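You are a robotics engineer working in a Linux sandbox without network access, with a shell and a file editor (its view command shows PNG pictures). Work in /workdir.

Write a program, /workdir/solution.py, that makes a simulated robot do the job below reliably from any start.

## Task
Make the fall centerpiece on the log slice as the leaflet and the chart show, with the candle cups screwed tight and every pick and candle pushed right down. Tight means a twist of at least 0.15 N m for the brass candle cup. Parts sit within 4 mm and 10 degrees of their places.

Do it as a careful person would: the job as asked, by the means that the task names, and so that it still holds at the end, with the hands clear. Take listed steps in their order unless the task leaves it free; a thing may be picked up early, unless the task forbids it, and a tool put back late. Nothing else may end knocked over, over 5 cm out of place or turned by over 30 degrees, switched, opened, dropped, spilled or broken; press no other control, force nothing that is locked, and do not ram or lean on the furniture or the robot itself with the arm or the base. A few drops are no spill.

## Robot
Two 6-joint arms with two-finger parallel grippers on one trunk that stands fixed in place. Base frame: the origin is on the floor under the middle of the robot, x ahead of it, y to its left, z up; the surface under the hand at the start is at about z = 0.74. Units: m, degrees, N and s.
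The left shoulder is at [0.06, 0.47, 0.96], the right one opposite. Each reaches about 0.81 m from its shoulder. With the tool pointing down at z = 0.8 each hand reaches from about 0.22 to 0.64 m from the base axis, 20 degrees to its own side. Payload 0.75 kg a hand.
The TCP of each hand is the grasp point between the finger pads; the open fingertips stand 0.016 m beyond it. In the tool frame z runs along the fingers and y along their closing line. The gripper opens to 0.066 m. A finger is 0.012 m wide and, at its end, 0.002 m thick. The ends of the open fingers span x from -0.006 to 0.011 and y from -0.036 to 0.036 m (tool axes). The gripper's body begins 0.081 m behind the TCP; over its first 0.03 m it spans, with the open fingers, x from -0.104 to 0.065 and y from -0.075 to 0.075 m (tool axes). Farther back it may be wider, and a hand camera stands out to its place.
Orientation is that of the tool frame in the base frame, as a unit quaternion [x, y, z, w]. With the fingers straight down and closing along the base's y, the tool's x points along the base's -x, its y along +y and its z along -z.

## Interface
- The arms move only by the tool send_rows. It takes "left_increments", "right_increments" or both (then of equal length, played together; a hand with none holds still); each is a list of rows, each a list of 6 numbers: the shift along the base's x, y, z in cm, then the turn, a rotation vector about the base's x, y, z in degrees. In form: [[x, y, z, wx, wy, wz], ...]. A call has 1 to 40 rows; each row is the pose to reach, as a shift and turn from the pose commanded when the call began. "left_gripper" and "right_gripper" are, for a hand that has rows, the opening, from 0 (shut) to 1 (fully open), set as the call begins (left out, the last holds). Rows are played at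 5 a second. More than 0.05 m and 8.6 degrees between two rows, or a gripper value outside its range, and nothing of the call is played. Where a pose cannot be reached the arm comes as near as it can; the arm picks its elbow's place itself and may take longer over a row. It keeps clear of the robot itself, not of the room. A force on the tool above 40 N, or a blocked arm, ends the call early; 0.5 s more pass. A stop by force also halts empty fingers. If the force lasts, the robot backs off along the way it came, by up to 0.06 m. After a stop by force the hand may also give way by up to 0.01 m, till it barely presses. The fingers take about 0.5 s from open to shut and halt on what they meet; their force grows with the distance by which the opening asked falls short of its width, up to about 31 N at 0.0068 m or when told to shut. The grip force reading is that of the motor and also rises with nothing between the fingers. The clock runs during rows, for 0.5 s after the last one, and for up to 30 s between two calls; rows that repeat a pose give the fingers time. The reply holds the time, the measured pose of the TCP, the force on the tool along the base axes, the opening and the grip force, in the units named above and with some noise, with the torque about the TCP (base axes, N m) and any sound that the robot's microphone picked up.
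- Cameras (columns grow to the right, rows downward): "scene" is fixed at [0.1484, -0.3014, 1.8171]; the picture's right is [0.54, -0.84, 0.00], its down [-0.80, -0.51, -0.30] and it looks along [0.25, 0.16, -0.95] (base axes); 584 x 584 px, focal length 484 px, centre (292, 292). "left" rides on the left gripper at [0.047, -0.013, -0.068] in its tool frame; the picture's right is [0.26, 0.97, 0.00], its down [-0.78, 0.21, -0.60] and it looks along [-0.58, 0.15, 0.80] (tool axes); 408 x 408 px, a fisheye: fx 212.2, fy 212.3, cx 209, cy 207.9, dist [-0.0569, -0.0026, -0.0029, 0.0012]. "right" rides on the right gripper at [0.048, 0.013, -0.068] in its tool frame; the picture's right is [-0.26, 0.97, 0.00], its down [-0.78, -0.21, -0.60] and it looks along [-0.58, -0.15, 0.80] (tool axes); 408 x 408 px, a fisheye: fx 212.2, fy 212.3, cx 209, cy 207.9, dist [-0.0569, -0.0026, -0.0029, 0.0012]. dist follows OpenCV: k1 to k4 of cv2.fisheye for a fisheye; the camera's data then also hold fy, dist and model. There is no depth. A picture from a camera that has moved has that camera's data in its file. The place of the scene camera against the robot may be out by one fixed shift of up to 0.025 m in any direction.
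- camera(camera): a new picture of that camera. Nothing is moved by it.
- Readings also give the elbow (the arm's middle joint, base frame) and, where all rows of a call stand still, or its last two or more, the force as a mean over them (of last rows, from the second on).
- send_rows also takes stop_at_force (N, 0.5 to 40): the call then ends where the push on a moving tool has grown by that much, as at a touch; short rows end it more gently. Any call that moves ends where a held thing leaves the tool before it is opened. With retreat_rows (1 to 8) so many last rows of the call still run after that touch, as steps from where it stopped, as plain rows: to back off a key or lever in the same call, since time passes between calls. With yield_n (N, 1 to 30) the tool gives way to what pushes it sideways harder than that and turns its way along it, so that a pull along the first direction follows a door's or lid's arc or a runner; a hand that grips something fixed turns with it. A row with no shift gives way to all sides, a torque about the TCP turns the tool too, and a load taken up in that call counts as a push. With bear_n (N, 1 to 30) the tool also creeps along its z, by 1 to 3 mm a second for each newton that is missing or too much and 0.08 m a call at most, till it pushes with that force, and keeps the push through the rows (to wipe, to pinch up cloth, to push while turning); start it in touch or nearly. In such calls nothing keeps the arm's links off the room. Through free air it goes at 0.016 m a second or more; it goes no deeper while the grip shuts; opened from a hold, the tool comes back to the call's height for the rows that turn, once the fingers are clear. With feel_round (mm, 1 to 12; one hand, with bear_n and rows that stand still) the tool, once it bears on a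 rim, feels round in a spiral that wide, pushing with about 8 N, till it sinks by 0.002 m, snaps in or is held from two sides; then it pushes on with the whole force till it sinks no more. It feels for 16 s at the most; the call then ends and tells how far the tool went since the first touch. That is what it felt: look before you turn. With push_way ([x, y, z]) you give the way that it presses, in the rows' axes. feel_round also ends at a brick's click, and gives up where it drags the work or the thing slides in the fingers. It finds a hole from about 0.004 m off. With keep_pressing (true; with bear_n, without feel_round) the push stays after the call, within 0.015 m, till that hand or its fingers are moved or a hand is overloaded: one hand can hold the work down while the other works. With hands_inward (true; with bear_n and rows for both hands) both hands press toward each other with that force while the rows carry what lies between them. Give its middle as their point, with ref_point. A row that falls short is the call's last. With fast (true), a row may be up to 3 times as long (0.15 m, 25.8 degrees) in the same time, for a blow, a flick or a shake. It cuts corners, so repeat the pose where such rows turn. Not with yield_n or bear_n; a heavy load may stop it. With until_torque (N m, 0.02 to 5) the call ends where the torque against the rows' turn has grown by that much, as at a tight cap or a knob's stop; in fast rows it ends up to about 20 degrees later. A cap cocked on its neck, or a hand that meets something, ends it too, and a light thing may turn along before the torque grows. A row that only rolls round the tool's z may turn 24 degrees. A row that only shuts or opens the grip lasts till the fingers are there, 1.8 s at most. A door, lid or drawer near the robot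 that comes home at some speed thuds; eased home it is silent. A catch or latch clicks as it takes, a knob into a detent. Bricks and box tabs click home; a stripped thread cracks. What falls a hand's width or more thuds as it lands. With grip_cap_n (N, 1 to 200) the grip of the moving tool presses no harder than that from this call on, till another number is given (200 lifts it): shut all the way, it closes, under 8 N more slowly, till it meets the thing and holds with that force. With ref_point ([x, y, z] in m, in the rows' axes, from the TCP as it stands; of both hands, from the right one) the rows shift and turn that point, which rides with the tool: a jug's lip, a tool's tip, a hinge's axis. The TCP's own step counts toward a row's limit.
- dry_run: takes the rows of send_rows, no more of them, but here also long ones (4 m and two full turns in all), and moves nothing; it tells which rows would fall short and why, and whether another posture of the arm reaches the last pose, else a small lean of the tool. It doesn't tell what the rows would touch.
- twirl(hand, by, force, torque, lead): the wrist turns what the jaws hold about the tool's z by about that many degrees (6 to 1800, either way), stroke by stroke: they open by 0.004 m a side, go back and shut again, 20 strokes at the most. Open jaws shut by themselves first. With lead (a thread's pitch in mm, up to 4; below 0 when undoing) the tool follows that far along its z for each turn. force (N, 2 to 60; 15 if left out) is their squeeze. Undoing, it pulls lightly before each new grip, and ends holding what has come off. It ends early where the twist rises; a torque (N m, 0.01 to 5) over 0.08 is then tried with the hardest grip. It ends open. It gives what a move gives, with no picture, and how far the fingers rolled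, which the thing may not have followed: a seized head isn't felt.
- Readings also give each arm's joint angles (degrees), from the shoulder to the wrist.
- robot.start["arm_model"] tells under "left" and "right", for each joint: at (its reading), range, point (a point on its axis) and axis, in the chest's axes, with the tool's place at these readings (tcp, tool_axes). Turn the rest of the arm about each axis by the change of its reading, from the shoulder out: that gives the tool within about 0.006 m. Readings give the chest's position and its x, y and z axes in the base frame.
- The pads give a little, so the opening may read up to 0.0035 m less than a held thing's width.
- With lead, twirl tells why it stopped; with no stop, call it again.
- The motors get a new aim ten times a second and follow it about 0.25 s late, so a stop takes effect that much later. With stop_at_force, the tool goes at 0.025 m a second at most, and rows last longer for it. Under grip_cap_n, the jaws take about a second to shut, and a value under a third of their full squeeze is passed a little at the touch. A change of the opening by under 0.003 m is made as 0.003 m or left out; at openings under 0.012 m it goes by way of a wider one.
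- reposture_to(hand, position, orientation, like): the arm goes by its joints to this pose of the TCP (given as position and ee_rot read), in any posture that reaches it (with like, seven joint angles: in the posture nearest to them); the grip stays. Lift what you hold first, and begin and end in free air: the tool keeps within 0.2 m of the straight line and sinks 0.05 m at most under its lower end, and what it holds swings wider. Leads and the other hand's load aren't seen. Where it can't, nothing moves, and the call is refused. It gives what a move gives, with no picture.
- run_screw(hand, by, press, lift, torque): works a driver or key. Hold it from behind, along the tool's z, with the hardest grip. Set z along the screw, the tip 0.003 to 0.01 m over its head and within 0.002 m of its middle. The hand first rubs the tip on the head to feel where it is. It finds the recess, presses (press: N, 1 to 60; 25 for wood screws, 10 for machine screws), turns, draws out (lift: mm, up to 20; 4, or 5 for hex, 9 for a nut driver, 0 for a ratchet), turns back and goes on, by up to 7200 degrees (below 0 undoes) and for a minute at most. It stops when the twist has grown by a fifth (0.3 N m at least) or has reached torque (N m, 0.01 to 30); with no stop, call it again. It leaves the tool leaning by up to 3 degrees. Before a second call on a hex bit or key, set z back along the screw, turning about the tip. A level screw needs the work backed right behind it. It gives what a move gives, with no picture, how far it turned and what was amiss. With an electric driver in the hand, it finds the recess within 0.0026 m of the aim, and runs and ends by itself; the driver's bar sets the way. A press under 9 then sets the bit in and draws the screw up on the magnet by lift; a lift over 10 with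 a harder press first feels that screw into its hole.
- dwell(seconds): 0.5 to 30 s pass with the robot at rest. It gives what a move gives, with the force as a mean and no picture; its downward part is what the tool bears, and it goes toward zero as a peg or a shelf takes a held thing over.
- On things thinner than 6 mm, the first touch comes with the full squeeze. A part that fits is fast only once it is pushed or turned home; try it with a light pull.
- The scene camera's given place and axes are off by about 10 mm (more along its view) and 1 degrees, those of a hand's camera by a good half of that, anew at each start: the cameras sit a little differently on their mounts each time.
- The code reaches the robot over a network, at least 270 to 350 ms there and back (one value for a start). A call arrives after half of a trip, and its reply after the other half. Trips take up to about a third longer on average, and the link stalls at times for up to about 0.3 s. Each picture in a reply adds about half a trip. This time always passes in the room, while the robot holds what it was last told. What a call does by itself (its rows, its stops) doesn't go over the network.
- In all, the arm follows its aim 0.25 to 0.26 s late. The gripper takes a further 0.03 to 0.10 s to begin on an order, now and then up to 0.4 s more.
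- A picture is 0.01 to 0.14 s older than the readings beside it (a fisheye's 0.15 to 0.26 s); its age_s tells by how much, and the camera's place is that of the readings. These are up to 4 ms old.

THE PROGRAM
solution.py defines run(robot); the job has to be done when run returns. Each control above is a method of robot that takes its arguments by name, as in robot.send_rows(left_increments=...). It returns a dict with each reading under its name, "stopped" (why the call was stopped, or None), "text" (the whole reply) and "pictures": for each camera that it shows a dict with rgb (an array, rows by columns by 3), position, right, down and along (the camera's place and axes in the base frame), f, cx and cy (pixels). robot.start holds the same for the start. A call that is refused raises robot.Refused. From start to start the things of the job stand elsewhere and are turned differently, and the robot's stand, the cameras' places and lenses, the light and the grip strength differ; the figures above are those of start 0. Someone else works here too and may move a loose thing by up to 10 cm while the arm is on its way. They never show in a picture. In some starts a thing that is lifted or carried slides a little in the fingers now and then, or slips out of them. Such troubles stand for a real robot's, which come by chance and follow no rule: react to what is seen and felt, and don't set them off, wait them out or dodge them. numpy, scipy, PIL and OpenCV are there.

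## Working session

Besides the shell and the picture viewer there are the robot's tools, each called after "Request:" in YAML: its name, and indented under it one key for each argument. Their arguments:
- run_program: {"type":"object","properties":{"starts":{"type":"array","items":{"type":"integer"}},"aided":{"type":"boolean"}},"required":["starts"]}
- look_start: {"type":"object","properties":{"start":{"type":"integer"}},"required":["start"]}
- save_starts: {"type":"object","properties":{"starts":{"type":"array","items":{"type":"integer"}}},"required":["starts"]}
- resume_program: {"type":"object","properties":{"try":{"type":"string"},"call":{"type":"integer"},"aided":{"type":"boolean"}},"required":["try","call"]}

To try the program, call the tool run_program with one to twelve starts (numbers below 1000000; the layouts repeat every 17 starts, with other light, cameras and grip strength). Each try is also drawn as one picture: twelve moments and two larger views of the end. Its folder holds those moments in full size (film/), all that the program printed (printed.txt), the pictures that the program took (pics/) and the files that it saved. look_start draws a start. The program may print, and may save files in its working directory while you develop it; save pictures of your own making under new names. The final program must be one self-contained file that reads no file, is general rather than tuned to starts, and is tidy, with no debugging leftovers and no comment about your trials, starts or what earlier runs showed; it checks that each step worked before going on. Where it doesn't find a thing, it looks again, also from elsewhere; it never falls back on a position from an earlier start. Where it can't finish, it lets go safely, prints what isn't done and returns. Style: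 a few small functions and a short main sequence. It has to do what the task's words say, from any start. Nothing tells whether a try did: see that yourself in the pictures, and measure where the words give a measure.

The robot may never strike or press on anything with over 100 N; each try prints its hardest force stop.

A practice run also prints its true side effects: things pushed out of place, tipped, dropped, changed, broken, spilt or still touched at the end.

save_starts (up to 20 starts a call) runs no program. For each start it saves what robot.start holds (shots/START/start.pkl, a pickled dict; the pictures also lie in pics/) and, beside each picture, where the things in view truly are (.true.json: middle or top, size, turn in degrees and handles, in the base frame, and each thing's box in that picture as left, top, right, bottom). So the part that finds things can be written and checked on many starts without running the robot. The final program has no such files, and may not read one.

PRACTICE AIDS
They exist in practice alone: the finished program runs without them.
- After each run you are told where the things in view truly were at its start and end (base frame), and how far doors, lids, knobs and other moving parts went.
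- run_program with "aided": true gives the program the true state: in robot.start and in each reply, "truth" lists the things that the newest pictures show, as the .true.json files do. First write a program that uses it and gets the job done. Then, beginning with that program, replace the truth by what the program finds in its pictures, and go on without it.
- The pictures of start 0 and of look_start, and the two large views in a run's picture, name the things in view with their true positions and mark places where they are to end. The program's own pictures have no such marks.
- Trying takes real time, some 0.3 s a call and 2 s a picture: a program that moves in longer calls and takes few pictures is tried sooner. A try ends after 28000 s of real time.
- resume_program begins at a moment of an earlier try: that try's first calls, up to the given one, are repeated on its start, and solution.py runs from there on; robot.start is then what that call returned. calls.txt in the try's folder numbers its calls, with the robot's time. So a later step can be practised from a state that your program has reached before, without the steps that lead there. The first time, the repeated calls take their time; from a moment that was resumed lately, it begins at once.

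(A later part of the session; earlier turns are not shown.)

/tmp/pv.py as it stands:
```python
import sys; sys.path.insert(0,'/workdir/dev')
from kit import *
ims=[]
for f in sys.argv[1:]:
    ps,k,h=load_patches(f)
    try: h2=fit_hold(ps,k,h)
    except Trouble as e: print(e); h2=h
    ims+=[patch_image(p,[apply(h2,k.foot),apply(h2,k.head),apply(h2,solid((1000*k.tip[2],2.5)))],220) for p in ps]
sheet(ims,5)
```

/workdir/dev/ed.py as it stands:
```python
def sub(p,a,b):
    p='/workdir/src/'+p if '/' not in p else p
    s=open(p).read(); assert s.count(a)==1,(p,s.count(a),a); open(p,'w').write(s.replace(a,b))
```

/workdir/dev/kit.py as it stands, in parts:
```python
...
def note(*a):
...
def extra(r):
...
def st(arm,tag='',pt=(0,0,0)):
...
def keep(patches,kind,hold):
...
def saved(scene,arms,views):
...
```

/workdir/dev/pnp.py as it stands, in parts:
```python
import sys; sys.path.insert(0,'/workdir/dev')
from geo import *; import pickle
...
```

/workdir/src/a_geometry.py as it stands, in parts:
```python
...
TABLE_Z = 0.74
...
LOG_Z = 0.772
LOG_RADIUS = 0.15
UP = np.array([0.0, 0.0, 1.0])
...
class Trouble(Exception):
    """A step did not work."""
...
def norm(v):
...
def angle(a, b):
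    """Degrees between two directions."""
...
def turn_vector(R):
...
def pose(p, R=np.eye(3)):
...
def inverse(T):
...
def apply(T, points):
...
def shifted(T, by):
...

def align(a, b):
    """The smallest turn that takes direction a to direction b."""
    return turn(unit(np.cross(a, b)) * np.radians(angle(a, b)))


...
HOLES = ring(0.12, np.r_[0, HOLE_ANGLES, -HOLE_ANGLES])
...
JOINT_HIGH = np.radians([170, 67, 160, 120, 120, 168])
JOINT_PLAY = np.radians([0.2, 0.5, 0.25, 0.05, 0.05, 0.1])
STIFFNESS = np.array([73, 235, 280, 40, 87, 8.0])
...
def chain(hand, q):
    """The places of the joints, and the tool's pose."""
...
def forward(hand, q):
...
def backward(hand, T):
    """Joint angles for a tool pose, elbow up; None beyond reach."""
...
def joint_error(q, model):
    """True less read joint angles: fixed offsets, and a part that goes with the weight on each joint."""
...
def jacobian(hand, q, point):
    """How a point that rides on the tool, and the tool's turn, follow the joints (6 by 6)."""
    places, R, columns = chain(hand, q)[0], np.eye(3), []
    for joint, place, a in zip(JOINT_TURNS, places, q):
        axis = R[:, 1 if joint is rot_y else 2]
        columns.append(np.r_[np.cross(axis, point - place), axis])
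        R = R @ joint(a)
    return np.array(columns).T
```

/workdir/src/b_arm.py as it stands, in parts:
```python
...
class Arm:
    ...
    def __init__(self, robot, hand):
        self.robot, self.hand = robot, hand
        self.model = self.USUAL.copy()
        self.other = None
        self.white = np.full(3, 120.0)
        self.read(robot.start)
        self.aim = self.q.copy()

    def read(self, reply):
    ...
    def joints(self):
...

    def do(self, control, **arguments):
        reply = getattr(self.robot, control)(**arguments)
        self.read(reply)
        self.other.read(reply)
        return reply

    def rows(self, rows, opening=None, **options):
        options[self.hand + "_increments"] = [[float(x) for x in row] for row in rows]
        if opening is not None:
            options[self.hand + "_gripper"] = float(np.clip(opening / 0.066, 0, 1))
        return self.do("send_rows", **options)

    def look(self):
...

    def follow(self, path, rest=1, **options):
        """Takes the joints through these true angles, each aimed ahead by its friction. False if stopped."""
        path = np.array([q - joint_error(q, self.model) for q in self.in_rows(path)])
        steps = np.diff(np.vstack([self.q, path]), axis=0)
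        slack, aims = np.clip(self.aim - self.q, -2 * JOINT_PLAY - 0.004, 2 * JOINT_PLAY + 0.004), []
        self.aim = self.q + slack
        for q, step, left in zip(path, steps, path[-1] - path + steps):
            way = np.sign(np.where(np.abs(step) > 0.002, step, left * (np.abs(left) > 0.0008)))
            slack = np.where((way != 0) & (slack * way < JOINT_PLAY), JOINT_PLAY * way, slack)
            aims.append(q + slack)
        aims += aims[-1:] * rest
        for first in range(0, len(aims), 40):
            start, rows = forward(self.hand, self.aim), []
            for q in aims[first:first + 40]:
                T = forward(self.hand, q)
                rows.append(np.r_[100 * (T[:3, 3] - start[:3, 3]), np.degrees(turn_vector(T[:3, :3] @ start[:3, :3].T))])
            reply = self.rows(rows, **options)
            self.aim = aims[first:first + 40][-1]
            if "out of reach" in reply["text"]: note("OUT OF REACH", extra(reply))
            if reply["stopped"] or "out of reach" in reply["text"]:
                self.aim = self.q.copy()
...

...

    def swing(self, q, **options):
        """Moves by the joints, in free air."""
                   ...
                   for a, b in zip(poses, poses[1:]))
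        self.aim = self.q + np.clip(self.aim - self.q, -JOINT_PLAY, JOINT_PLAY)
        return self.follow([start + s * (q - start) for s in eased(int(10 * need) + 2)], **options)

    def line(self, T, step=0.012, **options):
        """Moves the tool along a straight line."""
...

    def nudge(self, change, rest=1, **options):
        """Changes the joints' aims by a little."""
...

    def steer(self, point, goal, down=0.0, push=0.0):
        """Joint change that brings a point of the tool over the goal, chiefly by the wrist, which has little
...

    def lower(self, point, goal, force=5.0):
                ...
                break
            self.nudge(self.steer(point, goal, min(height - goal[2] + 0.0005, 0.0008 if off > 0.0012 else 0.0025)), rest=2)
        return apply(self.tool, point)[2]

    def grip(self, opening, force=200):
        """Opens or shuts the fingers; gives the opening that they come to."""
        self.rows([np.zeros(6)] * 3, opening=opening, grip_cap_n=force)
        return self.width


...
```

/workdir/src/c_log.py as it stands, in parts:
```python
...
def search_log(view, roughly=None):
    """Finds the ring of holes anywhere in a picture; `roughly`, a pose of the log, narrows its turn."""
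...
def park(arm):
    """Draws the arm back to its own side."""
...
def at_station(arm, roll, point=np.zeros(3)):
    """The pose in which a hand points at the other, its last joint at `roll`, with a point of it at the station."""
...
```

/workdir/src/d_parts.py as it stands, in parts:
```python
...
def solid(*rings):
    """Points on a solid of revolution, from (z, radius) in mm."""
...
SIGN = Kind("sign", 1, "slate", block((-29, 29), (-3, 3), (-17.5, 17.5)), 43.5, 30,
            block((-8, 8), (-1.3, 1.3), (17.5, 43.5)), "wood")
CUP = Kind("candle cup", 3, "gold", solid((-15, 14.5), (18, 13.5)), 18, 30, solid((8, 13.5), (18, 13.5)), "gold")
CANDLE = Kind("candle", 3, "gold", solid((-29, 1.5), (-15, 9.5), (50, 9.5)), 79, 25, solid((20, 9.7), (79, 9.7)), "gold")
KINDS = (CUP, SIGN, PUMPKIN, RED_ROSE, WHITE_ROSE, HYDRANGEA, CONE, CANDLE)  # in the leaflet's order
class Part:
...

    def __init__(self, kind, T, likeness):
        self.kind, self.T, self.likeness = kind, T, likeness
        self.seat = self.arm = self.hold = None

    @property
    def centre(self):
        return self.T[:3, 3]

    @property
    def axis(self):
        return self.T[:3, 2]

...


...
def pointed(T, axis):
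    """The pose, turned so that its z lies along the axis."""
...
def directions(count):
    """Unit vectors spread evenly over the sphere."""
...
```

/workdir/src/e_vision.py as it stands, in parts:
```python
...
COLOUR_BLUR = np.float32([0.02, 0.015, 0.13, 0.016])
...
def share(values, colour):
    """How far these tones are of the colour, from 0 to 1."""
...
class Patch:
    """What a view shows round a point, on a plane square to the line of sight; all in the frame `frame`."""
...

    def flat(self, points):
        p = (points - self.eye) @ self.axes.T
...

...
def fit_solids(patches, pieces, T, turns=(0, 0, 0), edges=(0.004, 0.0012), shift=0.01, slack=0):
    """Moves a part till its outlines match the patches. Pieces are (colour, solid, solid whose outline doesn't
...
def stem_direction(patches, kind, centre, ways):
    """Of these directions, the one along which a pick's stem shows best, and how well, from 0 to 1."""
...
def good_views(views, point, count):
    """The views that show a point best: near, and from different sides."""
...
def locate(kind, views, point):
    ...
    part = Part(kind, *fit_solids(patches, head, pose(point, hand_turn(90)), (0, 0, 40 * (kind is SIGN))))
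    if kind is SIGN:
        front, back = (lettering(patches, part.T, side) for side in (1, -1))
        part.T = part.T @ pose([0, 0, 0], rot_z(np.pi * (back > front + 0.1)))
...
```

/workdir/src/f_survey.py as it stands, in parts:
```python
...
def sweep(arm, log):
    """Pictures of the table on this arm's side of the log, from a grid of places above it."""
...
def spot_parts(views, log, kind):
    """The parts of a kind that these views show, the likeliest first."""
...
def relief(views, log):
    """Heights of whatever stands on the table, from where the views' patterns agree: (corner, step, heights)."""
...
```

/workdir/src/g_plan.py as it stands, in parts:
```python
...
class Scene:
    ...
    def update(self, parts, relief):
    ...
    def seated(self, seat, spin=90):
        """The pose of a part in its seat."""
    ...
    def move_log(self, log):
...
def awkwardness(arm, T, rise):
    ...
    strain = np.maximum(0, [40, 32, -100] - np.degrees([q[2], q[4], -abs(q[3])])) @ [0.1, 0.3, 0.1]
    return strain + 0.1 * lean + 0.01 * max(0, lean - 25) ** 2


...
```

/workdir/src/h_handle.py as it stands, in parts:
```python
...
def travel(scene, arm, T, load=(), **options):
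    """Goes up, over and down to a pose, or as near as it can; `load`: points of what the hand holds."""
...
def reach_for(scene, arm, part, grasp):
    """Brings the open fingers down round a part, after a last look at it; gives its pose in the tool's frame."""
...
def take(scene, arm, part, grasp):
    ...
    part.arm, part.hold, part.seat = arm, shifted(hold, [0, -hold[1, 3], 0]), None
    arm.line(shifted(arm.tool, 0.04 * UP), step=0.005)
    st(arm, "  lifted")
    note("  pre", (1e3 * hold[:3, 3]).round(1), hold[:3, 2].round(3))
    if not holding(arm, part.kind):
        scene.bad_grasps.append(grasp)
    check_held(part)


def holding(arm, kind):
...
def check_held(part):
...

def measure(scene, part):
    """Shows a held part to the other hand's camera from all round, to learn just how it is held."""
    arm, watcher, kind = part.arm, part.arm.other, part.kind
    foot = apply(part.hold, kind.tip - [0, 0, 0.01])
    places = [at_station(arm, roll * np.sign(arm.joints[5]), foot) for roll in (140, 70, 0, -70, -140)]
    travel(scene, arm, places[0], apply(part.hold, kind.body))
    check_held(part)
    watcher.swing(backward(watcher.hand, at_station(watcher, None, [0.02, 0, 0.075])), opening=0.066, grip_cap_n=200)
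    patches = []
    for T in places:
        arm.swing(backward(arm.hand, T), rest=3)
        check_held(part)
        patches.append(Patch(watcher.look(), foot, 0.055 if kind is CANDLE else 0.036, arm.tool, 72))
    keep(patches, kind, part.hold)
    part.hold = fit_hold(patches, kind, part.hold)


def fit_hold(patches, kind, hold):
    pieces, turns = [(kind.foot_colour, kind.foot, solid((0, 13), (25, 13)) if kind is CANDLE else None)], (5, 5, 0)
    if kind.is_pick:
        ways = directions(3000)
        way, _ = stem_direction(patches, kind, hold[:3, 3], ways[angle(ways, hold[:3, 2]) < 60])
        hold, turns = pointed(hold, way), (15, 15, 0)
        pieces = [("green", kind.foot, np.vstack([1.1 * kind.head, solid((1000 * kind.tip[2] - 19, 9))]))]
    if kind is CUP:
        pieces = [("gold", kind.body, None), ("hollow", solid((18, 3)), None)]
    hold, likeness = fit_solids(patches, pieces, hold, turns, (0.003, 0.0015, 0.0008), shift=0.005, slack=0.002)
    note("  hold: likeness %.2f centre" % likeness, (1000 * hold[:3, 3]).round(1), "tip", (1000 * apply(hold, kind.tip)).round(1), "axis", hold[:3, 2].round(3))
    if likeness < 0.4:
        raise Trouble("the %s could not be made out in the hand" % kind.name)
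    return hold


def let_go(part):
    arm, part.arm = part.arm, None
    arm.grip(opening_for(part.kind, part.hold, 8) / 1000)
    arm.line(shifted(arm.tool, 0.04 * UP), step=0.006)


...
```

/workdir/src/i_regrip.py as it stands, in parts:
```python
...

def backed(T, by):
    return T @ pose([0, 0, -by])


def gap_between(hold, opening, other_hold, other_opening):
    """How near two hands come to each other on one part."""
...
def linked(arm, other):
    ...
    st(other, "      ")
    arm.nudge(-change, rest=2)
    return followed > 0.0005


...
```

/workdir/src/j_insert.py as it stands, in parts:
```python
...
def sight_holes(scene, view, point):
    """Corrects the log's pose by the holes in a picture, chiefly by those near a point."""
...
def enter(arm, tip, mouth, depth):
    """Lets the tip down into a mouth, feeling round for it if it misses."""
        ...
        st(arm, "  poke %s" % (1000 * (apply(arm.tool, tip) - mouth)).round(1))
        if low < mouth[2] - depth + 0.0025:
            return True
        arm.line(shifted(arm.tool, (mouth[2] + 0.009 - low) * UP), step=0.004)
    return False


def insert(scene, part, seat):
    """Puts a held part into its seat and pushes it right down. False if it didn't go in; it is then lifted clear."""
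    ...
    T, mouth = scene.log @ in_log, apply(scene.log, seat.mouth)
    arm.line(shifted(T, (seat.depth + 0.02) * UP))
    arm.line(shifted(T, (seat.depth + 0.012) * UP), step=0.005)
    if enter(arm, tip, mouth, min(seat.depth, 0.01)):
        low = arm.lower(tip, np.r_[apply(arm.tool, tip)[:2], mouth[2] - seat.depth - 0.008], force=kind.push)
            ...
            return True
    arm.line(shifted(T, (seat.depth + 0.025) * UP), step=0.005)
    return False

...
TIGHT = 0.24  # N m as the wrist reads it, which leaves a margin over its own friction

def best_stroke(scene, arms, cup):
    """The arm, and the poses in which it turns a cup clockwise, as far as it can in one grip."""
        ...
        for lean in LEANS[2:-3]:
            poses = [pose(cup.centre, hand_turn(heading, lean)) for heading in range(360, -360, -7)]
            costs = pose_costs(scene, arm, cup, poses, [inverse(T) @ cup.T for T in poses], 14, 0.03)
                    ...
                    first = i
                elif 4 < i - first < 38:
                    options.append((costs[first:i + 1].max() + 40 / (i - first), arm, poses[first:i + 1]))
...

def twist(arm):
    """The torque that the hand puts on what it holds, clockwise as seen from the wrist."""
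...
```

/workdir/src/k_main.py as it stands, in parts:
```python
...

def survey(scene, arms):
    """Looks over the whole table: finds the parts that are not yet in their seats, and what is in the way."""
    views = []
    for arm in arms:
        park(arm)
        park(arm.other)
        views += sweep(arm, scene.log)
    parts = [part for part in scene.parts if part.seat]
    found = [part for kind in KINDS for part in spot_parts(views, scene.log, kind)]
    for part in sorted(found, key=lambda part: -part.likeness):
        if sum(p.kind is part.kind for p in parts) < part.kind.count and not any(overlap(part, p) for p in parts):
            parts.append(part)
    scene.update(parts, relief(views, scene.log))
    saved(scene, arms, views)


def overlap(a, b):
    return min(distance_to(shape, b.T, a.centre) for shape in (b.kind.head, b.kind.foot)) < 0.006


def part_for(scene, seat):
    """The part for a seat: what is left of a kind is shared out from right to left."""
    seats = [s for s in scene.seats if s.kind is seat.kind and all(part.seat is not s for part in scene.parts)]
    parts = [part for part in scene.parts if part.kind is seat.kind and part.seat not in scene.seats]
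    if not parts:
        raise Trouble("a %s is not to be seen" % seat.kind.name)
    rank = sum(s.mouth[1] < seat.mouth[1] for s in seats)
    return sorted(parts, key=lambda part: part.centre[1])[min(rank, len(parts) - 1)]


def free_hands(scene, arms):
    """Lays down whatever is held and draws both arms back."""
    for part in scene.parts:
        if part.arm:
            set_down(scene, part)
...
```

```bash
cd /workdir; cp -r src /tmp/src_030; cat dev/ed.py; cat > /tmp/e1.py <<'E'
import sys; sys.path.insert(0,'/workdir/dev')
from ed import sub
A,B,C,D,V,F,G,H,I,J,K=['/workdir/src/'+n for n in 'a_geometry.py b_arm.py c_log.py d_parts.py e_vision.py f_survey.py g_plan.py h_handle.py i_regrip.py j_insert.py k_main.py'.split()]
sub(A,'np.radians([0.2, 0.5, 0.25, 0.05, 0.05, 0.1])','np.radians([0.25, 0.52, 0.32, 0.07, 0.1, 0.18])')
sub(A,'''    return np.array(columns).T
''','''    return np.array(columns).T


def sag(hand, q):
    """How far the joints have to be aimed beyond these angles to bear the arm's weight."""
    places, tool = chain(hand, q)
    upper = jacobian(hand, q, places[2])[2] * (np.arange(6) < 2)
    return (5.0 * upper + 6.6 * jacobian(hand, q, apply(tool, [0, 0, -0.13]))[2]) / STIFFNESS


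''')
sub(B,'''        self.read(robot.start)
        self.aim = self.q.copy()
''','''        self.read(robot.start)
        self.aim = self.at_rest
''')
sub(B,'''    @property
    def camera_mount(self):''','''    @property
    def at_rest(self):
        """The joints' aims that keep the arm where it is."""
        return self.q + sag(self.hand, self.q)

    @property
    def camera_mount(self):''')
sub(B,'''    def do(self, control, **arguments):
        reply = getattr(self.robot, control)(**arguments)
        self.read(reply)
        self.other.read(reply)
        return reply

    def rows(self, rows, opening=None, **options):
        options[self.hand + "_increments"] = [[float(x) for x in row] for row in rows]
        if opening is not None:
            options[self.hand + "_gripper"] = float(np.clip(opening / 0.066, 0, 1))
        return self.do("send_rows", **options)
''','''    def play(self, aims, opening=None, **options):
        """Aims the joints at these angles, one set a row. False if the arm was stopped or fell short."""
        if opening is not None:
            options[self.hand + "_gripper"] = float(np.clip(opening / 0.066, 0, 1))
        for first in range(0, len(aims), 40):
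            start = forward(self.hand, self.aim)
            rows = [np.r_[100 * (T[:3, 3] - start[:3, 3]), np.degrees(turn_vector(T[:3, :3] @ start[:3, :3].T))].tolist()
                    for T in (forward(self.hand, q) for q in aims[first:first + 40])]
            reply = self.robot.send_rows(**{self.hand + "_increments": rows}, **options)
            self.read(reply)
            self.other.read(reply)
            self.aim = aims[first:first + 40][-1]
            if "out of reach" in reply["text"]: note("OUT OF REACH", extra(reply))
            if reply["stopped"] or "out of reach" in reply["text"]:
                self.aim = self.at_rest
                return False
        return True
''')
s=open(B).read()
a=s.index('    def follow('); b=s.index('    def swing(')
s=s[:a]+'''    def follow(self, path, rest=1, **options):
        """Takes the joints through these true angles, each aimed ahead by its friction. False if stopped."""
        path = np.array([q - joint_error(q, self.model) for q in path])
        steps = np.diff(np.vstack([self.q, path]), axis=0)
        slack, aims = np.clip(self.aim - self.at_rest, -JOINT_PLAY - 0.008, JOINT_PLAY + 0.008), [self.aim]
        for q, step, left in zip(path, steps, path[-1] - path + steps):
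            way = np.sign(np.where(np.abs(step) > 0.002, step, left * (np.abs(left) > 0.0008)))
            slack = np.where((way != 0) & (slack * way < JOINT_PLAY), JOINT_PLAY * way, slack)
            aim = q + sag(self.hand, q) + slack
            change = inverse(forward(self.hand, aims[-1])) @ forward(self.hand, aim)
            count = int(max(norm(change[:3, 3]) / 0.035, norm(turn_vector(change[:3, :3])) / 0.125)) + 1
            aims += list(np.linspace(aims[-1], aim, count + 1)[1:])
        return self.play(aims[1:] + aims[-1:] * rest, **options)

'''+s[b:]
open(B,'w').write(s)
sub(B,'self.aim = self.q + np.clip(self.aim - self.q, -JOINT_PLAY, JOINT_PLAY)','self.aim = np.clip(self.aim, self.at_rest - JOINT_PLAY - 0.012, self.at_rest + JOINT_PLAY + 0.012)')
s=open(B).read()
a=s.index('    def nudge('); b=s.index('    def steer(')
s=s[:a]+'''    def nudge(self, change, rest=2):
        """Changes the joints' aims by a little."""
        return self.play([self.aim + change / 2] + [self.aim + change] * rest)

'''+s[b:]
open(B,'w').write(s)
sub(B,'''0.0008 if off > 0.0012 else 0.0025)), rest=2)''','''0.0008 if off > 0.0012 else 0.0025)))''')
sub(B,'self.rows([np.zeros(6)] * 3, opening=opening, grip_cap_n=force)','self.play([self.aim] * 3, opening=opening, grip_cap_n=force)')
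sub(I,'arm.nudge(-change, rest=2)','arm.nudge(-change)')
# cup frame
sub(D,'''solid((-15, 14.5), (18, 13.5)), 18, 30, solid((8, 13.5), (18, 13.5)), "gold")''','''solid((-10, 14.5), (23, 13.5)), 23, 30, solid((13, 13.5), (23, 13.5)), "gold")''')
sub(H,'("hollow", solid((18, 3)), None)','("hollow", solid((23, 3)), None)')
sub(D,'''        self.seat = self.arm = self.hold = None
''','''        self.seat = self.arm = self.hold = None
        self.turned = 0
''')
sub(V,'''    if kind is SIGN:
        front, back''','''    if kind is CUP:
        floor = min((TABLE_Z, LOG_Z + 0.002), key=lambda z: abs(z + kind.tip[2] - part.centre[2]))
        standing = shifted(part.T, (floor + kind.tip[2] - part.centre[2]) * UP)
        part.T, part.likeness = fit_solids(patches, head, standing, shift=(0.01, 0.01, 0))
    if kind is SIGN:
        front, back''')
# body guard
sub(G,'''    return strain + 0.1 * lean''','''    if T[0, 3] < 0.34:
        x, _, z = apply(forward(arm.hand, q - joint_error(q, arm.model)), [0, 0, -0.09])
        strain += 2000 * max(0, 0.008 - 0.67 * (x - 0.24) - 0.74 * (z - 0.85))  # the robot's frame at the table's edge
    return strain + 0.1 * lean''')
E
python3 /tmp/e1.py; grep -n "CUP.tip\|CUP.head" src/*.py
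```

```text
def sub(p,a,b):
    p='/workdir/src/'+p if '/' not in p else p
    s=open(p).read(); assert s.count(a)==1,(p,s.count(a),a); open(p,'w').write(s.replace(a,b))
src/j_insert.py:27:    cup = scene.log @ pose(seat.mouth * [1, 1, 0] + CUP.tip[2] * UP, hand_turn(0))
src/j_insert.py:29:    T, likeness = fit_solids([Patch(view, cup[:3, 3], 0.035, count=64)], [("gold", CUP.head, candle)], cup,
src/j_insert.py:141:                    cup.T = shifted(cup.T, UP * (LOG_Z + CUP.tip[2] - cup.centre[2]))
```

```bash
cd /workdir; cat > /tmp/hd.py <<'E'
import sys; sys.path.insert(0,'/workdir/dev')
from ed import sub
A,B,C,D,V,F,G,H,I,J,K=['/workdir/src/'+n for n in 'a_geometry.py b_arm.py c_log.py d_parts.py e_vision.py f_survey.py g_plan.py h_handle.py i_regrip.py j_insert.py k_main.py'.split()]
def between(p,a,b,new):
    s=open(p).read(); i=s.index(a); j=len(s) if b is None else s.index(b,i); open(p,'w').write(s[:i]+new+s[j:])
E
cp /tmp/hd.py dev/hd.py; cat > /tmp/e2.py <<'E'
exec(open('/workdir/dev/hd.py').read())
sub(I,'''def backed(T, by):
    return T @ pose([0, 0, -by])


''','')
sub(A,'''def align(a, b):''','''def backed(T, by):
    return T @ pose([0, 0, -by])


def align(a, b):''')
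sub(V,'''    def flat(self, points):''','''    def leave_out(self, background, colours):
        """Leaves out the samples that are as in the background and of these colours there."""
        unchanged = norm((self.tones - background.tones)[:, :3] / COLOUR_BLUR[:3]) < 1.5
        for colour in colours:
            self.clear[unchanged & (share(background.tones, colour) > 0.2)] = 0

    def flat(self, points):''')
between(H,'def measure(','def let_go(','''def measure(scene, part):
    """Shows a held part to the other hand's camera from all round, to learn just how it is held."""
    arm, watcher, kind = part.arm, part.arm.other, part.kind
    foot = apply(part.hold, kind.tip - [0, 0, 0.01])
    places = [at_station(arm, roll * np.sign(arm.joints[5]), foot) for roll in (140, 70, 0, -70, -140)]
    park(watcher)
    travel(scene, arm, backed(places[0], 0.08), apply(part.hold, kind.body))
    check_held(part)
    watcher.swing(backward(watcher.hand, at_station(watcher, None, [0.02, 0, 0.075])), rest=3, opening=0.066)
    background, patches = watcher.look(), []
    for T in places:
        arm.swing(backward(arm.hand, T), rest=3)
        check_held(part)
        patch, empty = (Patch(view, foot, 0.055 if kind is CANDLE else 0.038, arm.tool, 72)
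                        for view in (watcher.look(), background))
        patch.leave_out(empty, [kind.foot_colour, kind.colour] if kind is SIGN else [kind.foot_colour])
        patches.append(patch)
    keep(patches, kind, part.hold)
    part.hold = fit_hold(patches, kind, part.hold)


def fit_hold(patches, kind, hold):
    """The pose in the hand that the patches show; the one assumed so far if they don't show it well."""
    start, turns = hold, (5, 5, 0)
    pieces = {CUP: [("gold", kind.body, None), ("hollow", solid((23, 3)), None)],
              SIGN: [("wood", kind.foot, kind.head), ("slate", kind.head, kind.foot)],
              CANDLE: [("gold", kind.foot, solid((0, 13), (25, 13)))]}.get(kind)
    if kind.is_pick:
        ways = directions(3000)
        way, _ = stem_direction(patches, kind, hold[:3, 3], ways[angle(ways, hold[:3, 2]) < 60])
        start, turns = pointed(hold, way), (15, 15, 0)
        pieces = [("green", kind.foot, np.vstack([1.1 * kind.head, solid((1000 * kind.tip[2] - 19, 9))]))]
    fitted, likeness = fit_solids(patches, pieces, start, turns, (0.003, 0.0015, 0.0008), shift=0.005, slack=0.002)
    note("  hold: likeness %.2f centre" % likeness, (1000 * fitted[:3, 3]).round(1), "tip", (1000 * apply(fitted, kind.tip)).round(1), "axis", fitted[:3, 2].round(3))
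    return fitted if likeness > 0.3 else hold


''')
sub(H,'arm.line(shifted(arm.tool, 0.04 * UP), step=0.005)\n    st(arm, "  lifted")','free = arm.line(shifted(arm.tool, 0.04 * UP), step=0.005, stop_at_force=25)\n    st(arm, "  lifted")')
sub(H,'''    if not holding(arm, part.kind):
        scene.bad''','''    if not free:
        part.arm = None
        raise Trouble("the %s is stuck" % part.kind.name)
    if not holding(arm, part.kind):
        scene.bad''')
sub(J,'''        if low < mouth[2] - depth + 0.0025:
            return True
''','''        if not mouth[2] - depth + 0.003 < low < mouth[2] + 0.007:
            return low < mouth[2]
''')
sub(J,'''    arm.line(shifted(T, (seat.depth + 0.02) * UP))
    arm.line(shifted(T, (seat.depth + 0.012) * UP), step=0.005)
    if enter(''','''    near = all(arm.line(shifted(T, (seat.depth + gap) * UP), step=0.005, stop_at_force=14) for gap in (0.02, 0.012))
    if near and enter(''')
sub(J,'''    arm.line(shifted(T, (seat.depth + 0.025) * UP), step=0.005)
''','''    arm.line(shifted(arm.tool, 0.035 * UP), step=0.005)
''')
between(J,'TIGHT =','def best_stroke','''TIGHT = 0.3  # N m at the wrist, which leaves a margin over its own friction
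STRIDE = 6  # degrees a row


''')
sub(J,'range(360, -360, -7)','range(360, -360, -STRIDE)')
sub(J,'4 < i - first < 38','4 < i - first < 45')
between(J,'def twist(',None,'''def is_tight(arm, path):
    """Creeps along the start of a stroke with the hardest grip; the wrist's spring winds up if the cup holds."""
    arm.grip(0, CUP.squeeze)
    slack = arm.aim - arm.at_rest
    for s in np.arange(1, 7) / STRIDE:
        arm.follow([path[0] + s * (path[1] - path[0])], rest=2)
        st(arm, "  creep %.2f read %.2f" % (STIFFNESS[5] * (arm.aim - arm.at_rest - slack)[5], -np.dot(arm.reply[arm.hand + "_ft_torque"], arm.tool[:3, 2])))
        if STIFFNESS[5] * (arm.aim - arm.at_rest - slack)[5] > TIGHT:
            return True
    return False


def screw(scene, arms, cup):
    """Turns a cup down its stud stroke by stroke, till it is tight."""
    arm, poses = best_stroke(scene, arms, cup)
    stroke = [inverse(cup.T) @ T for T in poses]
    note("  screw", arm.hand, len(poses), angle(poses[0][:3, 2], -UP))
    reach_for(scene, arm, cup, poses[0])
    turned, stiff = 0, False
    while turned < 6 * 360:
        sunk = np.minimum(turned + STRIDE * np.arange(len(stroke)), 1050) / 300000
        path = np.array([backward(arm.hand, shifted(cup.T @ T, -UP * down)) for T, down in zip(stroke, sunk)])
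        if stiff and is_tight(arm, path):
            arm.grip(0.04)
            arm.line(shifted(arm.tool, 0.04 * UP), step=0.006)
            cup.T = shifted(cup.T, UP * (LOG_Z + CUP.tip[2] - cup.centre[2]))
            return
        arm.grip(0, 18)
        st(arm, "  grip")
        if not holding(arm, CUP):
            break
        free = arm.follow(path[1:], until_torque=0.12)
        stiff = not free or STIFFNESS[5] * (arm.aim - arm.at_rest)[5] > 0.15
        row = max(1, norm(path - arm.joints).argmin())
        turned += STRIDE * max(row, 10)
        st(arm, "  stroke to %d lag %.2f" % (turned, STIFFNESS[5] * (arm.aim - arm.at_rest)[5]))
        arm.grip(0.042)
        arm.follow(path[row - 1::-1], rest=2)
    cup.seat = None
    raise Trouble("the candle cup does not get tight")
''')
sub(D,'''        self.turned = 0
''','')
between(K,'def survey(','def overlap','''def survey(scene, arms):
    """Looks over the whole table: finds the parts that are not yet in their seats, and what is in the way."""
    views = []
    for arm in arms:
        park(arm)
        park(arm.other)
        views += sweep(arm, scene.log)
    follow_log(scene, views)
    parts = [part for part in scene.parts if part.seat]
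    found = [part for kind in KINDS for part in spot_parts(views, scene.log, kind)]
    for part in sorted(found, key=lambda part: -part.likeness):
        if sum(p.kind is part.kind for p in parts) < part.kind.count and not any(overlap(part, p) for p in parts):
            parts.append(part)
    scene.update(parts, relief(views, scene.log))
    saved(scene, arms, views)


def follow_log(scene, views):
    """Takes up the log's new place if its holes show that it has been moved."""
    found = [search_log(view, scene.log) + (view,) for view in good_views(views, scene.log[:3, 3], 5)]
    log, holes, _, view = max(found, key=lambda match: len(match[1]))
    note("  log", len(holes), None if log is None else 1000 * (flat(log) - scene.log)[:2, 3])
    if len(holes) >= 5 and norm(apply(flat(log), HOLES) - apply(scene.log, HOLES)).max() > 0.006:
        scene.move_log(flat(log))
        sight_holes(scene, view, np.zeros(3))


''')
between(K,'def part_for(','def free_hands','''def part_for(scene, seat):
    """The part for a seat: one that is on the log already, or else its share from right to left."""
    parts = [part for part in scene.parts if part.kind is seat.kind and (part.seat is seat or part.seat not in scene.seats)]
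    if not parts:
        raise Trouble("a %s is not to be seen" % seat.kind.name)
    on_log = [part for part in parts if norm((part.centre - scene.log[:3, 3])[:2]) < LOG_RADIUS]
    if on_log:
        return min(on_log, key=lambda part: norm(part.centre - scene.seated(seat)[:3, 3]))
    seats = [s for s in scene.seats if s.kind is seat.kind and all(part.seat is not s for part in scene.parts)]
    rank = sum(s.mouth[1] < seat.mouth[1] for s in seats)
    return sorted(parts, key=lambda part: part.centre[1])[min(rank, len(parts) - 1)]


''')
E
python3 /tmp/e2.py; sed -i 's/arm.grip(0, 18)/arm.grip(0, 18)/' src/j_insert.py; grep -n "grip_cap_n\|\.rows(\|\.do(" src/*.py; cp /tmp/sol_full.py solution.py; python3 /tmp/pv.py runs/030_start0/patch09.pkl; cat runs/030_start0/printed.txt | cut -c1-400 | tail -20
```

```text
src/b_arm.py:168:        self.play([self.aim] * 3, opening=opening, grip_cap_n=force)
src/h_handle.py:42:    travel(scene, arm, shifted(grasp, 0.075 * UP), opening=opening_for(part.kind, hold, 18) / 1000, grip_cap_n=200)
src/i_regrip.py:58:    arrived = taker.swing(backward(taker.hand, backed(grasp, 0.09)), opening=opening / 1000, grip_cap_n=200) and \
   slack -2.1 mm
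  hold: likeness 0.60 centre [ 4.  -0.1 -2.3] tip [ 2.  -0.1 41.2] axis [-0.045 -0.001  0.999]
Looking again, as the candle cup did not stay in its place.
Looking again, as the place for the candle cup is not to be seen.
Looking again, as the fingers met something beside the candle cup.
Looking again, as the fingers met something beside the candle cup.
Looking again, as the fingers met something beside the candle cup.
Looking again, as the sign could not be made out in the hand.
Looking again, as a sign is not to be seen.
Looking again, as a sign is not to be seen.
Looking again, as a sign is not to be seen.
EXC    ~~~~^^^^^^^^^^^^^^^^^^^
  File "/workdir/src/k_main.py", line 60, in fill
    raise Trouble("a %s could not be put in its place" % seat.kind.name)
kit.Trouble: a sign could not be put in its place
```

View /tmp/m.png

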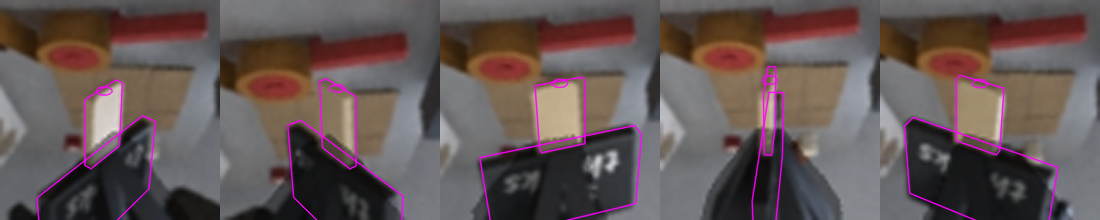

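Request:
run_program:
  starts: [0,9,13,15]
  aided: true

```text
start 0: the program ran to its end; ended at 1077 s after 474 calls; force stops 0; side effects: cp cup2 is still touched; cp cup2 does not stay where it was left; cp base does not stay where it was left; picture: runs/031_start0/film.png
truly, at the start (base frame, m): drilled log slice middle [0.369, -0.123, 0.76], turned -94.0 degrees; green hydrangea pick middle [0.4, -0.348, 0.783], turned -90.0 degrees; orange pumpkin pick middle [0.4, -0.42, 0.782], turned -43.0 degrees; red rose pick middle [0.398, -0.492, 0.777], turned 4.0 degrees; pine cone pick middle [0.327, -0.347, 0.787], turned 51.0 degrees; orange pumpkin pick middle [0.287, -0.5, 0.774], turned 1.0 degrees; white rose pick middle [0.329, -0.421, 0.777], turned 145.0 degrees; white rose pick middle [0.33, 0.098, 0.777], turned -168.0 degrees; orange pumpkin pick middle [0.508, 0.307, 0.774], turned 43.0 degrees; pine cone pick middle [0.4, 0.097, 0.787], turned -74.0 degrees; red rose pick middle [0.241, 0.294, 0.753], turned 104.0 degrees; orange pumpkin pick middle [0.328, 0.17, 0.782], turned 20.0 degrees; green hydrangea pick middle [0.4, 0.17, 0.783], turned 67.0 degrees; little chalk sign middle [0.471, 0.17, 0.782], turned -90.0 degrees; yellow taper candle middle [0.472, -0.42, 0.807], turned -90.0 degrees; yellow taper candle middle [0.472, 0.098, 0.807], turned -90.0 degrees
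truly, at the end (base frame, m): drilled log slice middle [0.344, -0.157, 0.781], turned -120.0 degrees; green hydrangea pick middle [0.4, -0.348, 0.783], turned -90.0 degrees; orange pumpkin pick middle [0.4, -0.42, 0.782], turned -43.0 degrees; red rose pick middle [0.398, -0.492, 0.777], turned 4.0 degrees; pine cone pick middle [0.327, -0.347, 0.787], turned 51.0 degrees; orange pumpkin pick middle [0.287, -0.5, 0.774], turned 1.0 degrees; white rose pick middle [0.329, -0.421, 0.777], turned 145.0 degrees; white rose pick middle [0.33, 0.098, 0.777], turned -168.0 degrees; orange pumpkin pick middle [0.508, 0.307, 0.774], turned 43.0 degrees; pine cone pick middle [0.4, 0.097, 0.787], turned -74.0 degrees; red rose pick middle [0.241, 0.294, 0.753], turned 104.0 degrees; orange pumpkin pick middle [0.328, 0.17, 0.782], turned 20.0 degrees; green hydrangea pick middle [0.4, 0.17, 0.783], turned 67.0 degrees; little chalk sign middle [0.471, 0.17, 0.782], turned -90.0 degrees; yellow taper candle middle [0.472, -0.42, 0.807], turned -90.0 degrees; yellow taper candle middle [0.472, 0.098, 0.807], turned -90.0 degrees
Looking again, as the candle cup does not get tight.
Looking again, as the arm was stopped on its way.
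EXC  ~~~~~~^^^^^^^^^^^^^^^^^^^^^^^^^^^^^^^^^^^^^^^^^^
  File "/workdir/src/h_handle.py", line 22, in travel
    raise Trouble("the arm was stopped on its way")
kit.Trouble: the arm was stopped on its way

start 9: the program ran to its end; ended at 1034 s after 481 calls; force stops 2, the hardest at 40 N; side effects: cp cup2 is still touched; picture: runs/031_start9/film.png
truly, at the start (base frame, m): drilled log slice middle [0.491, -0.022, 0.76], turned -94.0 degrees; green hydrangea pick middle [0.55, -0.248, 0.783], turned -90.0 degrees; orange pumpkin pick middle [0.55, -0.32, 0.782], turned -43.0 degrees; red rose pick middle [0.607, -0.454, 0.753], turned -93.0 degrees; pine cone pick middle [0.477, -0.246, 0.787], turned 51.0 degrees; orange pumpkin pick middle [0.439, -0.405, 0.774], turned -39.0 degrees; white rose pick middle [0.48, -0.321, 0.777], turned 145.0 degrees; white rose pick middle [0.48, 0.198, 0.777], turned -168.0 degrees; orange pumpkin pick middle [0.606, 0.424, 0.774], turned 160.0 degrees; pine cone pick middle [0.55, 0.197, 0.787], turned -74.0 degrees; red rose pick middle [0.4, 0.378, 0.753], turned 57.0 degrees; orange pumpkin pick middle [0.478, 0.27, 0.782], turned 20.0 degrees; green hydrangea pick middle [0.55, 0.27, 0.783], turned 67.0 degrees; little chalk sign middle [0.621, 0.27, 0.782], turned -90.0 degrees; yellow taper candle middle [0.622, -0.32, 0.807], turned -90.0 degrees; yellow taper candle middle [0.622, 0.198, 0.807], turned -90.0 degrees
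truly, at the end (base frame, m): drilled log slice middle [0.451, -0.067, 0.76], turned -103.0 degrees; green hydrangea pick middle [0.55, -0.248, 0.783], turned -90.0 degrees; orange pumpkin pick middle [0.55, -0.32, 0.782], turned -43.0 degrees; red rose pick middle [0.607, -0.454, 0.753], turned -93.0 degrees; pine cone pick middle [0.477, -0.246, 0.787], turned 51.0 degrees; orange pumpkin pick middle [0.439, -0.405, 0.774], turned -39.0 degrees; white rose pick middle [0.48, -0.321, 0.777], turned 145.0 degrees; white rose pick middle [0.48, 0.198, 0.777], turned -168.0 degrees; orange pumpkin pick middle [0.606, 0.424, 0.774], turned 160.0 degrees; pine cone pick middle [0.55, 0.197, 0.787], turned -74.0 degrees; red rose pick middle [0.4, 0.378, 0.753], turned 57.0 degrees; orange pumpkin pick middle [0.478, 0.27, 0.782], turned 20.0 degrees; green hydrangea pick middle [0.55, 0.27, 0.783], turned 67.0 degrees; little chalk sign middle [0.621, 0.27, 0.782], turned -90.0 degrees; yellow taper candle middle [0.622, -0.32, 0.807], turned -90.0 degrees; yellow taper candle middle [0.622, 0.198, 0.807], turned -90.0 degrees
Looking again, as the candle cup does not get tight.
Looking again, as the arm was stopped on its way.
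EXC  ~~~~~~^^^^^^^^^^^^^^^^^^^^^^^^^^^^^^^^^^^^^^^^^^
  File "/workdir/src/h_handle.py", line 22, in travel
    raise Trouble("the arm was stopped on its way")
kit.Trouble: the arm was stopped on its way

start 13: the program ran to its end; ended at 832 s after 348 calls; force stops 0; side effects: none; picture: runs/031_start13/film.png
truly, at the start (base frame, m): drilled log slice middle [0.436, -0.186, 0.76], turned -89.0 degrees; green hydrangea pick middle [0.5, -0.398, 0.783], turned -90.0 degrees; orange pumpkin pick middle [0.5, -0.47, 0.782], turned -43.0 degrees; red rose pick middle [0.512, -0.668, 0.753], turned -135.0 degrees; pine cone pick middle [0.427, -0.397, 0.787], turned 51.0 degrees; orange pumpkin pick middle [0.408, -0.578, 0.774], turned -62.0 degrees; white rose pick middle [0.429, -0.471, 0.777], turned 145.0 degrees; white rose pick middle [0.43, 0.048, 0.777], turned -168.0 degrees; orange pumpkin pick middle [0.548, 0.245, 0.774], turned -20.0 degrees; pine cone pick middle [0.5, 0.047, 0.787], turned -74.0 degrees; red rose pick middle [0.36, 0.27, 0.753], turned -154.0 degrees; orange pumpkin pick middle [0.428, 0.12, 0.782], turned 20.0 degrees; green hydrangea pick middle [0.5, 0.12, 0.783], turned 67.0 degrees; little chalk sign middle [0.571, 0.12, 0.782], turned -90.0 degrees; yellow taper candle middle [0.572, -0.47, 0.807], turned -90.0 degrees; yellow taper candle middle [0.572, 0.048, 0.807], turned -90.0 degrees
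truly, at the end (base frame, m): drilled log slice middle [0.386, -0.209, 0.76], turned -95.0 degrees; green hydrangea pick middle [0.5, -0.398, 0.783], turned -90.0 degrees; orange pumpkin pick middle [0.5, -0.47, 0.782], turned -43.0 degrees; red rose pick middle [0.512, -0.668, 0.753], turned -135.0 degrees; pine cone pick middle [0.427, -0.397, 0.787], turned 51.0 degrees; orange pumpkin pick middle [0.408, -0.578, 0.774], turned -62.0 degrees; white rose pick middle [0.429, -0.471, 0.777], turned 145.0 degrees; white rose pick middle [0.43, 0.048, 0.777], turned -168.0 degrees; orange pumpkin pick middle [0.548, 0.245, 0.774], turned -20.0 degrees; pine cone pick middle [0.5, 0.047, 0.787], turned -74.0 degrees; red rose pick middle [0.36, 0.27, 0.753], turned -154.0 degrees; orange pumpkin pick middle [0.428, 0.12, 0.782], turned 20.0 degrees; green hydrangea pick middle [0.5, 0.12, 0.783], turned 67.0 degrees; little chalk sign middle [0.571, 0.12, 0.782], turned -90.0 degrees; yellow taper candle middle [0.572, -0.47, 0.807], turned -90.0 degrees; yellow taper candle middle [0.572, 0.048, 0.807], turned -90.0 degrees
Looking again, as the candle cup does not get tight.
Looking again, as the arm was stopped on its way.
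EXC  ~~~~~~^^^^^^^^^^^^^^^^^^^^^^^^^^^^^^^^^^^^^^^^^^
  File "/workdir/src/h_handle.py", line 22, in travel
    raise Trouble("the arm was stopped on its way")
kit.Trouble: the arm was stopped on its way

start 15: the program ran to its end; ended at 1267 s after 599 calls; force stops 0; side effects: none; picture: runs/031_start15/film.png
truly, at the start (base frame, m): drilled log slice middle [0.436, -0.062, 0.76], turned -91.0 degrees; green hydrangea pick middle [0.45, -0.298, 0.783], turned -90.0 degrees; orange pumpkin pick middle [0.45, -0.37, 0.782], turned -43.0 degrees; red rose pick middle [0.442, -0.547, 0.753], turned -51.0 degrees; pine cone pick middle [0.347, -0.286, 0.779], turned -109.0 degrees; orange pumpkin pick middle [0.237, -0.497, 0.774], turned -150.0 degrees; white rose pick middle [0.379, -0.371, 0.777], turned 145.0 degrees; white rose pick middle [0.38, 0.148, 0.777], turned -168.0 degrees; orange pumpkin pick middle [0.438, 0.424, 0.762], turned 63.0 degrees; pine cone pick middle [0.451, 0.147, 0.787], turned -74.0 degrees; red rose pick middle [0.334, 0.336, 0.753], turned -5.0 degrees; orange pumpkin pick middle [0.378, 0.22, 0.782], turned 20.0 degrees; green hydrangea pick middle [0.45, 0.22, 0.783], turned 67.0 degrees; little chalk sign middle [0.521, 0.22, 0.782], turned -90.0 degrees; yellow taper candle middle [0.522, -0.37, 0.807], turned -90.0 degrees; yellow taper candle middle [0.522, 0.148, 0.807], turned -90.0 degrees
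truly, at the end (base frame, m): drilled log slice middle [0.38, -0.089, 0.76], turned -113.0 degrees; green hydrangea pick middle [0.45, -0.298, 0.783], turned -90.0 degrees; orange pumpkin pick middle [0.45, -0.37, 0.782], turned -43.0 degrees; red rose pick middle [0.442, -0.547, 0.753], turned -51.0 degrees; orange pumpkin pick middle [0.237, -0.497, 0.774], turned -150.0 degrees; white rose pick middle [0.379, -0.371, 0.777], turned 145.0 degrees; white rose pick middle [0.38, 0.148, 0.777], turned -168.0 degrees; orange pumpkin pick middle [0.438, 0.424, 0.762], turned 63.0 degrees; pine cone pick middle [0.451, 0.147, 0.787], turned -74.0 degrees; red rose pick middle [0.334, 0.336, 0.753], turned -5.0 degrees; orange pumpkin pick middle [0.378, 0.22, 0.782], turned 20.0 degrees; green hydrangea pick middle [0.45, 0.22, 0.783], turned 67.0 degrees; little chalk sign middle [0.521, 0.22, 0.782], turned -90.0 degrees; yellow taper candle middle [0.522, -0.37, 0.807], turned -90.0 degrees; yellow taper candle middle [0.522, 0.148, 0.807], turned -90.0 degrees; yellow taper candle middle [0.522, 0.292, 0.807], turned -90.0 degrees
Looking again, as the candle cup does not get tight.
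Looking again, as the arm was stopped on its way.
Looking again, as the arm was stopped on its way.
EXC  ~~~~~~^^^^^^^^^^^^^^^^^^^^^^^^^^^^^^^^^^^^^^^^^^
  File "/workdir/src/h_handle.py", line 22, in travel
    raise Trouble("the arm was stopped on its way")
kit.Trouble: the arm was stopped on its way
```

```bash
cd /workdir; python3 shownotes.py 031_start13 0 200 'at part|lifted|slack|^survey|^SNAP|^  pre|^ *\[?[-0-9]|^ +[0-9-]|^  File|^    '| cut -c1-120 | head -70
```

```text
0 calibration [0.11 0.16 0.13 0.16 0.13 0.13 0.14 0.1 0.17 0.14 0.12 0.13 0.08 0.11 0.17 0.09 0.33 0.29 0.41 0.41 0.34 0
1  log 11 [-0.2451 0.1579]
4 plan candle cup right [0.8 inf]
5  there: 0.93 change [1.1 -0.7 0.]
7  gripped p [352.9 -396.1 763.1] tilt 0.5 F [-0.5 0.2 3.1] w 0.0271 26.9 
11  hold: 0.89 centre [2. 0.4 1.] tip [2.4 0.3 24.] axis [0.017 -0.004 1.]
12  holes [0 3 6 7 8 12] [0. -0.2 0.7]
13  poke [0.3 -0.6 -5.5] p [474. -181.9 798.5] tilt 1.2 F [-2.4 -2. 6.2] w 0.0269 26.7 
14  pushed [0.3 -0.6 -5.5] p [474. -181.9 798.5] tilt 1.2 F [-2.4 -2. 6.2] w 0.0269 26.7 
15  there: 0.94 change [-0.2 -0.4 0.]
16  screw right 45 0.00011459665254114654
17  there: 0.93 change [-1.1 -0.5 0.]
18  grip p [473.3 -180.3 796.8] tilt 0.4 F [-2.2 -1.9 2.5] w 0.0273 15.9 
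19  stroke to 264 lag 0.01 p [475.3 -181.1 796.] tilt 0.2 F [-2.1 -1.6 2.4] w 0.0273 16.3 
20  grip p [471.2 -180.8 795.8] tilt 0.6 F [1. 0.2 0.] w 0.0275 15.8 
21  stroke to 528 lag 0.01 p [476. -182.9 795.4] tilt 0.6 F [-1.9 -3.7 2.3] w 0.0275 16.3 
22  grip p [470.3 -181.1 795.4] tilt 0.8 F [0.1 -0.5 -0.7] w 0.0275 16.5 
23  stroke to 792 lag 0.04 p [476.3 -183.5 794.6] tilt 0.4 F [-3.5 -2.5 5.7] w 0.0275 16.2 
24  grip p [471. -180.9 794.3] tilt 0.7 F [0.9 0.4 -0.5] w 0.0275 15.8 
25  stroke to 1056 lag 0.05 p [476. -183.1 793.3] tilt 0.3 F [-3.2 -3.4 2.8] w 0.0275 15.9 
26  grip p [470.7 -180.9 793.5] tilt 0.7 F [1.1 -0.5 0.6] w 0.0275 15.8 
28  stroke to 1116 lag 0.00 p [472.1 -179.7 794.] tilt 0.2 F [-0.4 -1.2 0.] w 0.0273 15.3 
29  creep 0.11 read 0.29 p [473.2 -180.2 794.2] tilt 0.2 F [1.7 1.8 0.5] w 0.0275 27.0 
30  creep 0.08 read 0.23 p [473.1 -180.2 794.3] tilt 0.2 F [2. 1.2 -2.4] w 0.0275 27.5 
31  creep 0.11 read 0.29 p [473.1 -180.1 794.4] tilt 0.2 F [-2.1 -1. -7.2] w 0.0275 26.7 
32  creep 0.16 read 0.26 p [473.2 -180.1 794.3] tilt 0.1 F [1.4 1.2 -0.1] w 0.0275 27.1 
33  creep 0.11 read 0.25 p [473.2 -180.1 794.4] tilt 0.1 F [-1.4 -1.8 -4.7] w 0.0275 27.1 
34  creep 0.09 read 0.26 p [473.2 -180. 794.4] tilt 0.1 F [-1.4 -1. -6.4] w 0.0275 26.9 
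35  grip p [473.2 -180. 794.4] tilt 0.1 F [-1.4 -0.5 -6.2] w 0.0277 17.1 
37  stroke to 1242 lag 0.00 p [476. -191.9 797.4] tilt 1.1 F [-0.6 -0.3 0.8] w 0.0 22.1 stopped in row 22 (right hand): 
38  creep 0.08 read -0.07 p [481. -175.6 801.7] tilt 1.7 F [12.2 7.8 0.4] w 0.0 16.8 
39  creep 0.15 read -0.00 p [480.4 -176.1 801.9] tilt 1.6 F [11.8 6.5 6.8] w 0.0 16.7 
40  creep 0.12 read -0.03 p [480.4 -176.4 801.9] tilt 1.7 F [9.8 5.3 6.4] w 0.0 16.2 
41  creep 0.14 read 0.02 p [480.4 -176.5 801.9] tilt 1.6 F [8.6 4.7 8.] w 0.0 16.7 
42  creep 0.11 read -0.03 p [480.4 -176.8 801.6] tilt 1.6 F [10. 3.9 9.4] w 0.0 16.4 
43  creep 0.14 read 0.01 p [480.4 -176.9 801.6] tilt 1.5 F [9.7 3.7 10.] w 0.0 16.6 
44  grip p [480.4 -176.9 801.6] tilt 1.5 F [10. 4.7 9.8] w 0.0 16.5 
45 TROUBLE the candle cup does not get tight
46  log 13 [-18.8554 0.8304]
47  holes [0 1 2 3 4 5 6 7 8 9 10 11 12] [-0.2 -0.1 -1.]
50 plan candle cup right [0. inf]
51  there: 0.93 change [0.1 -0.1 0.]
53  gripped p [456.2 -179.2 795.7] tilt 0.1 F [-1.6 0.2 4.2] w 0.0275 26.6 
57 TROUBLE the arm was stopped on its way
59 Traceback (most recent call last):
71 kit.Trouble: the arm was stopped on its way
73 During handling of the above exception, another exception occurred:
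75 Traceback (most recent call last):
93 kit.Trouble: the arm was stopped on its way
```

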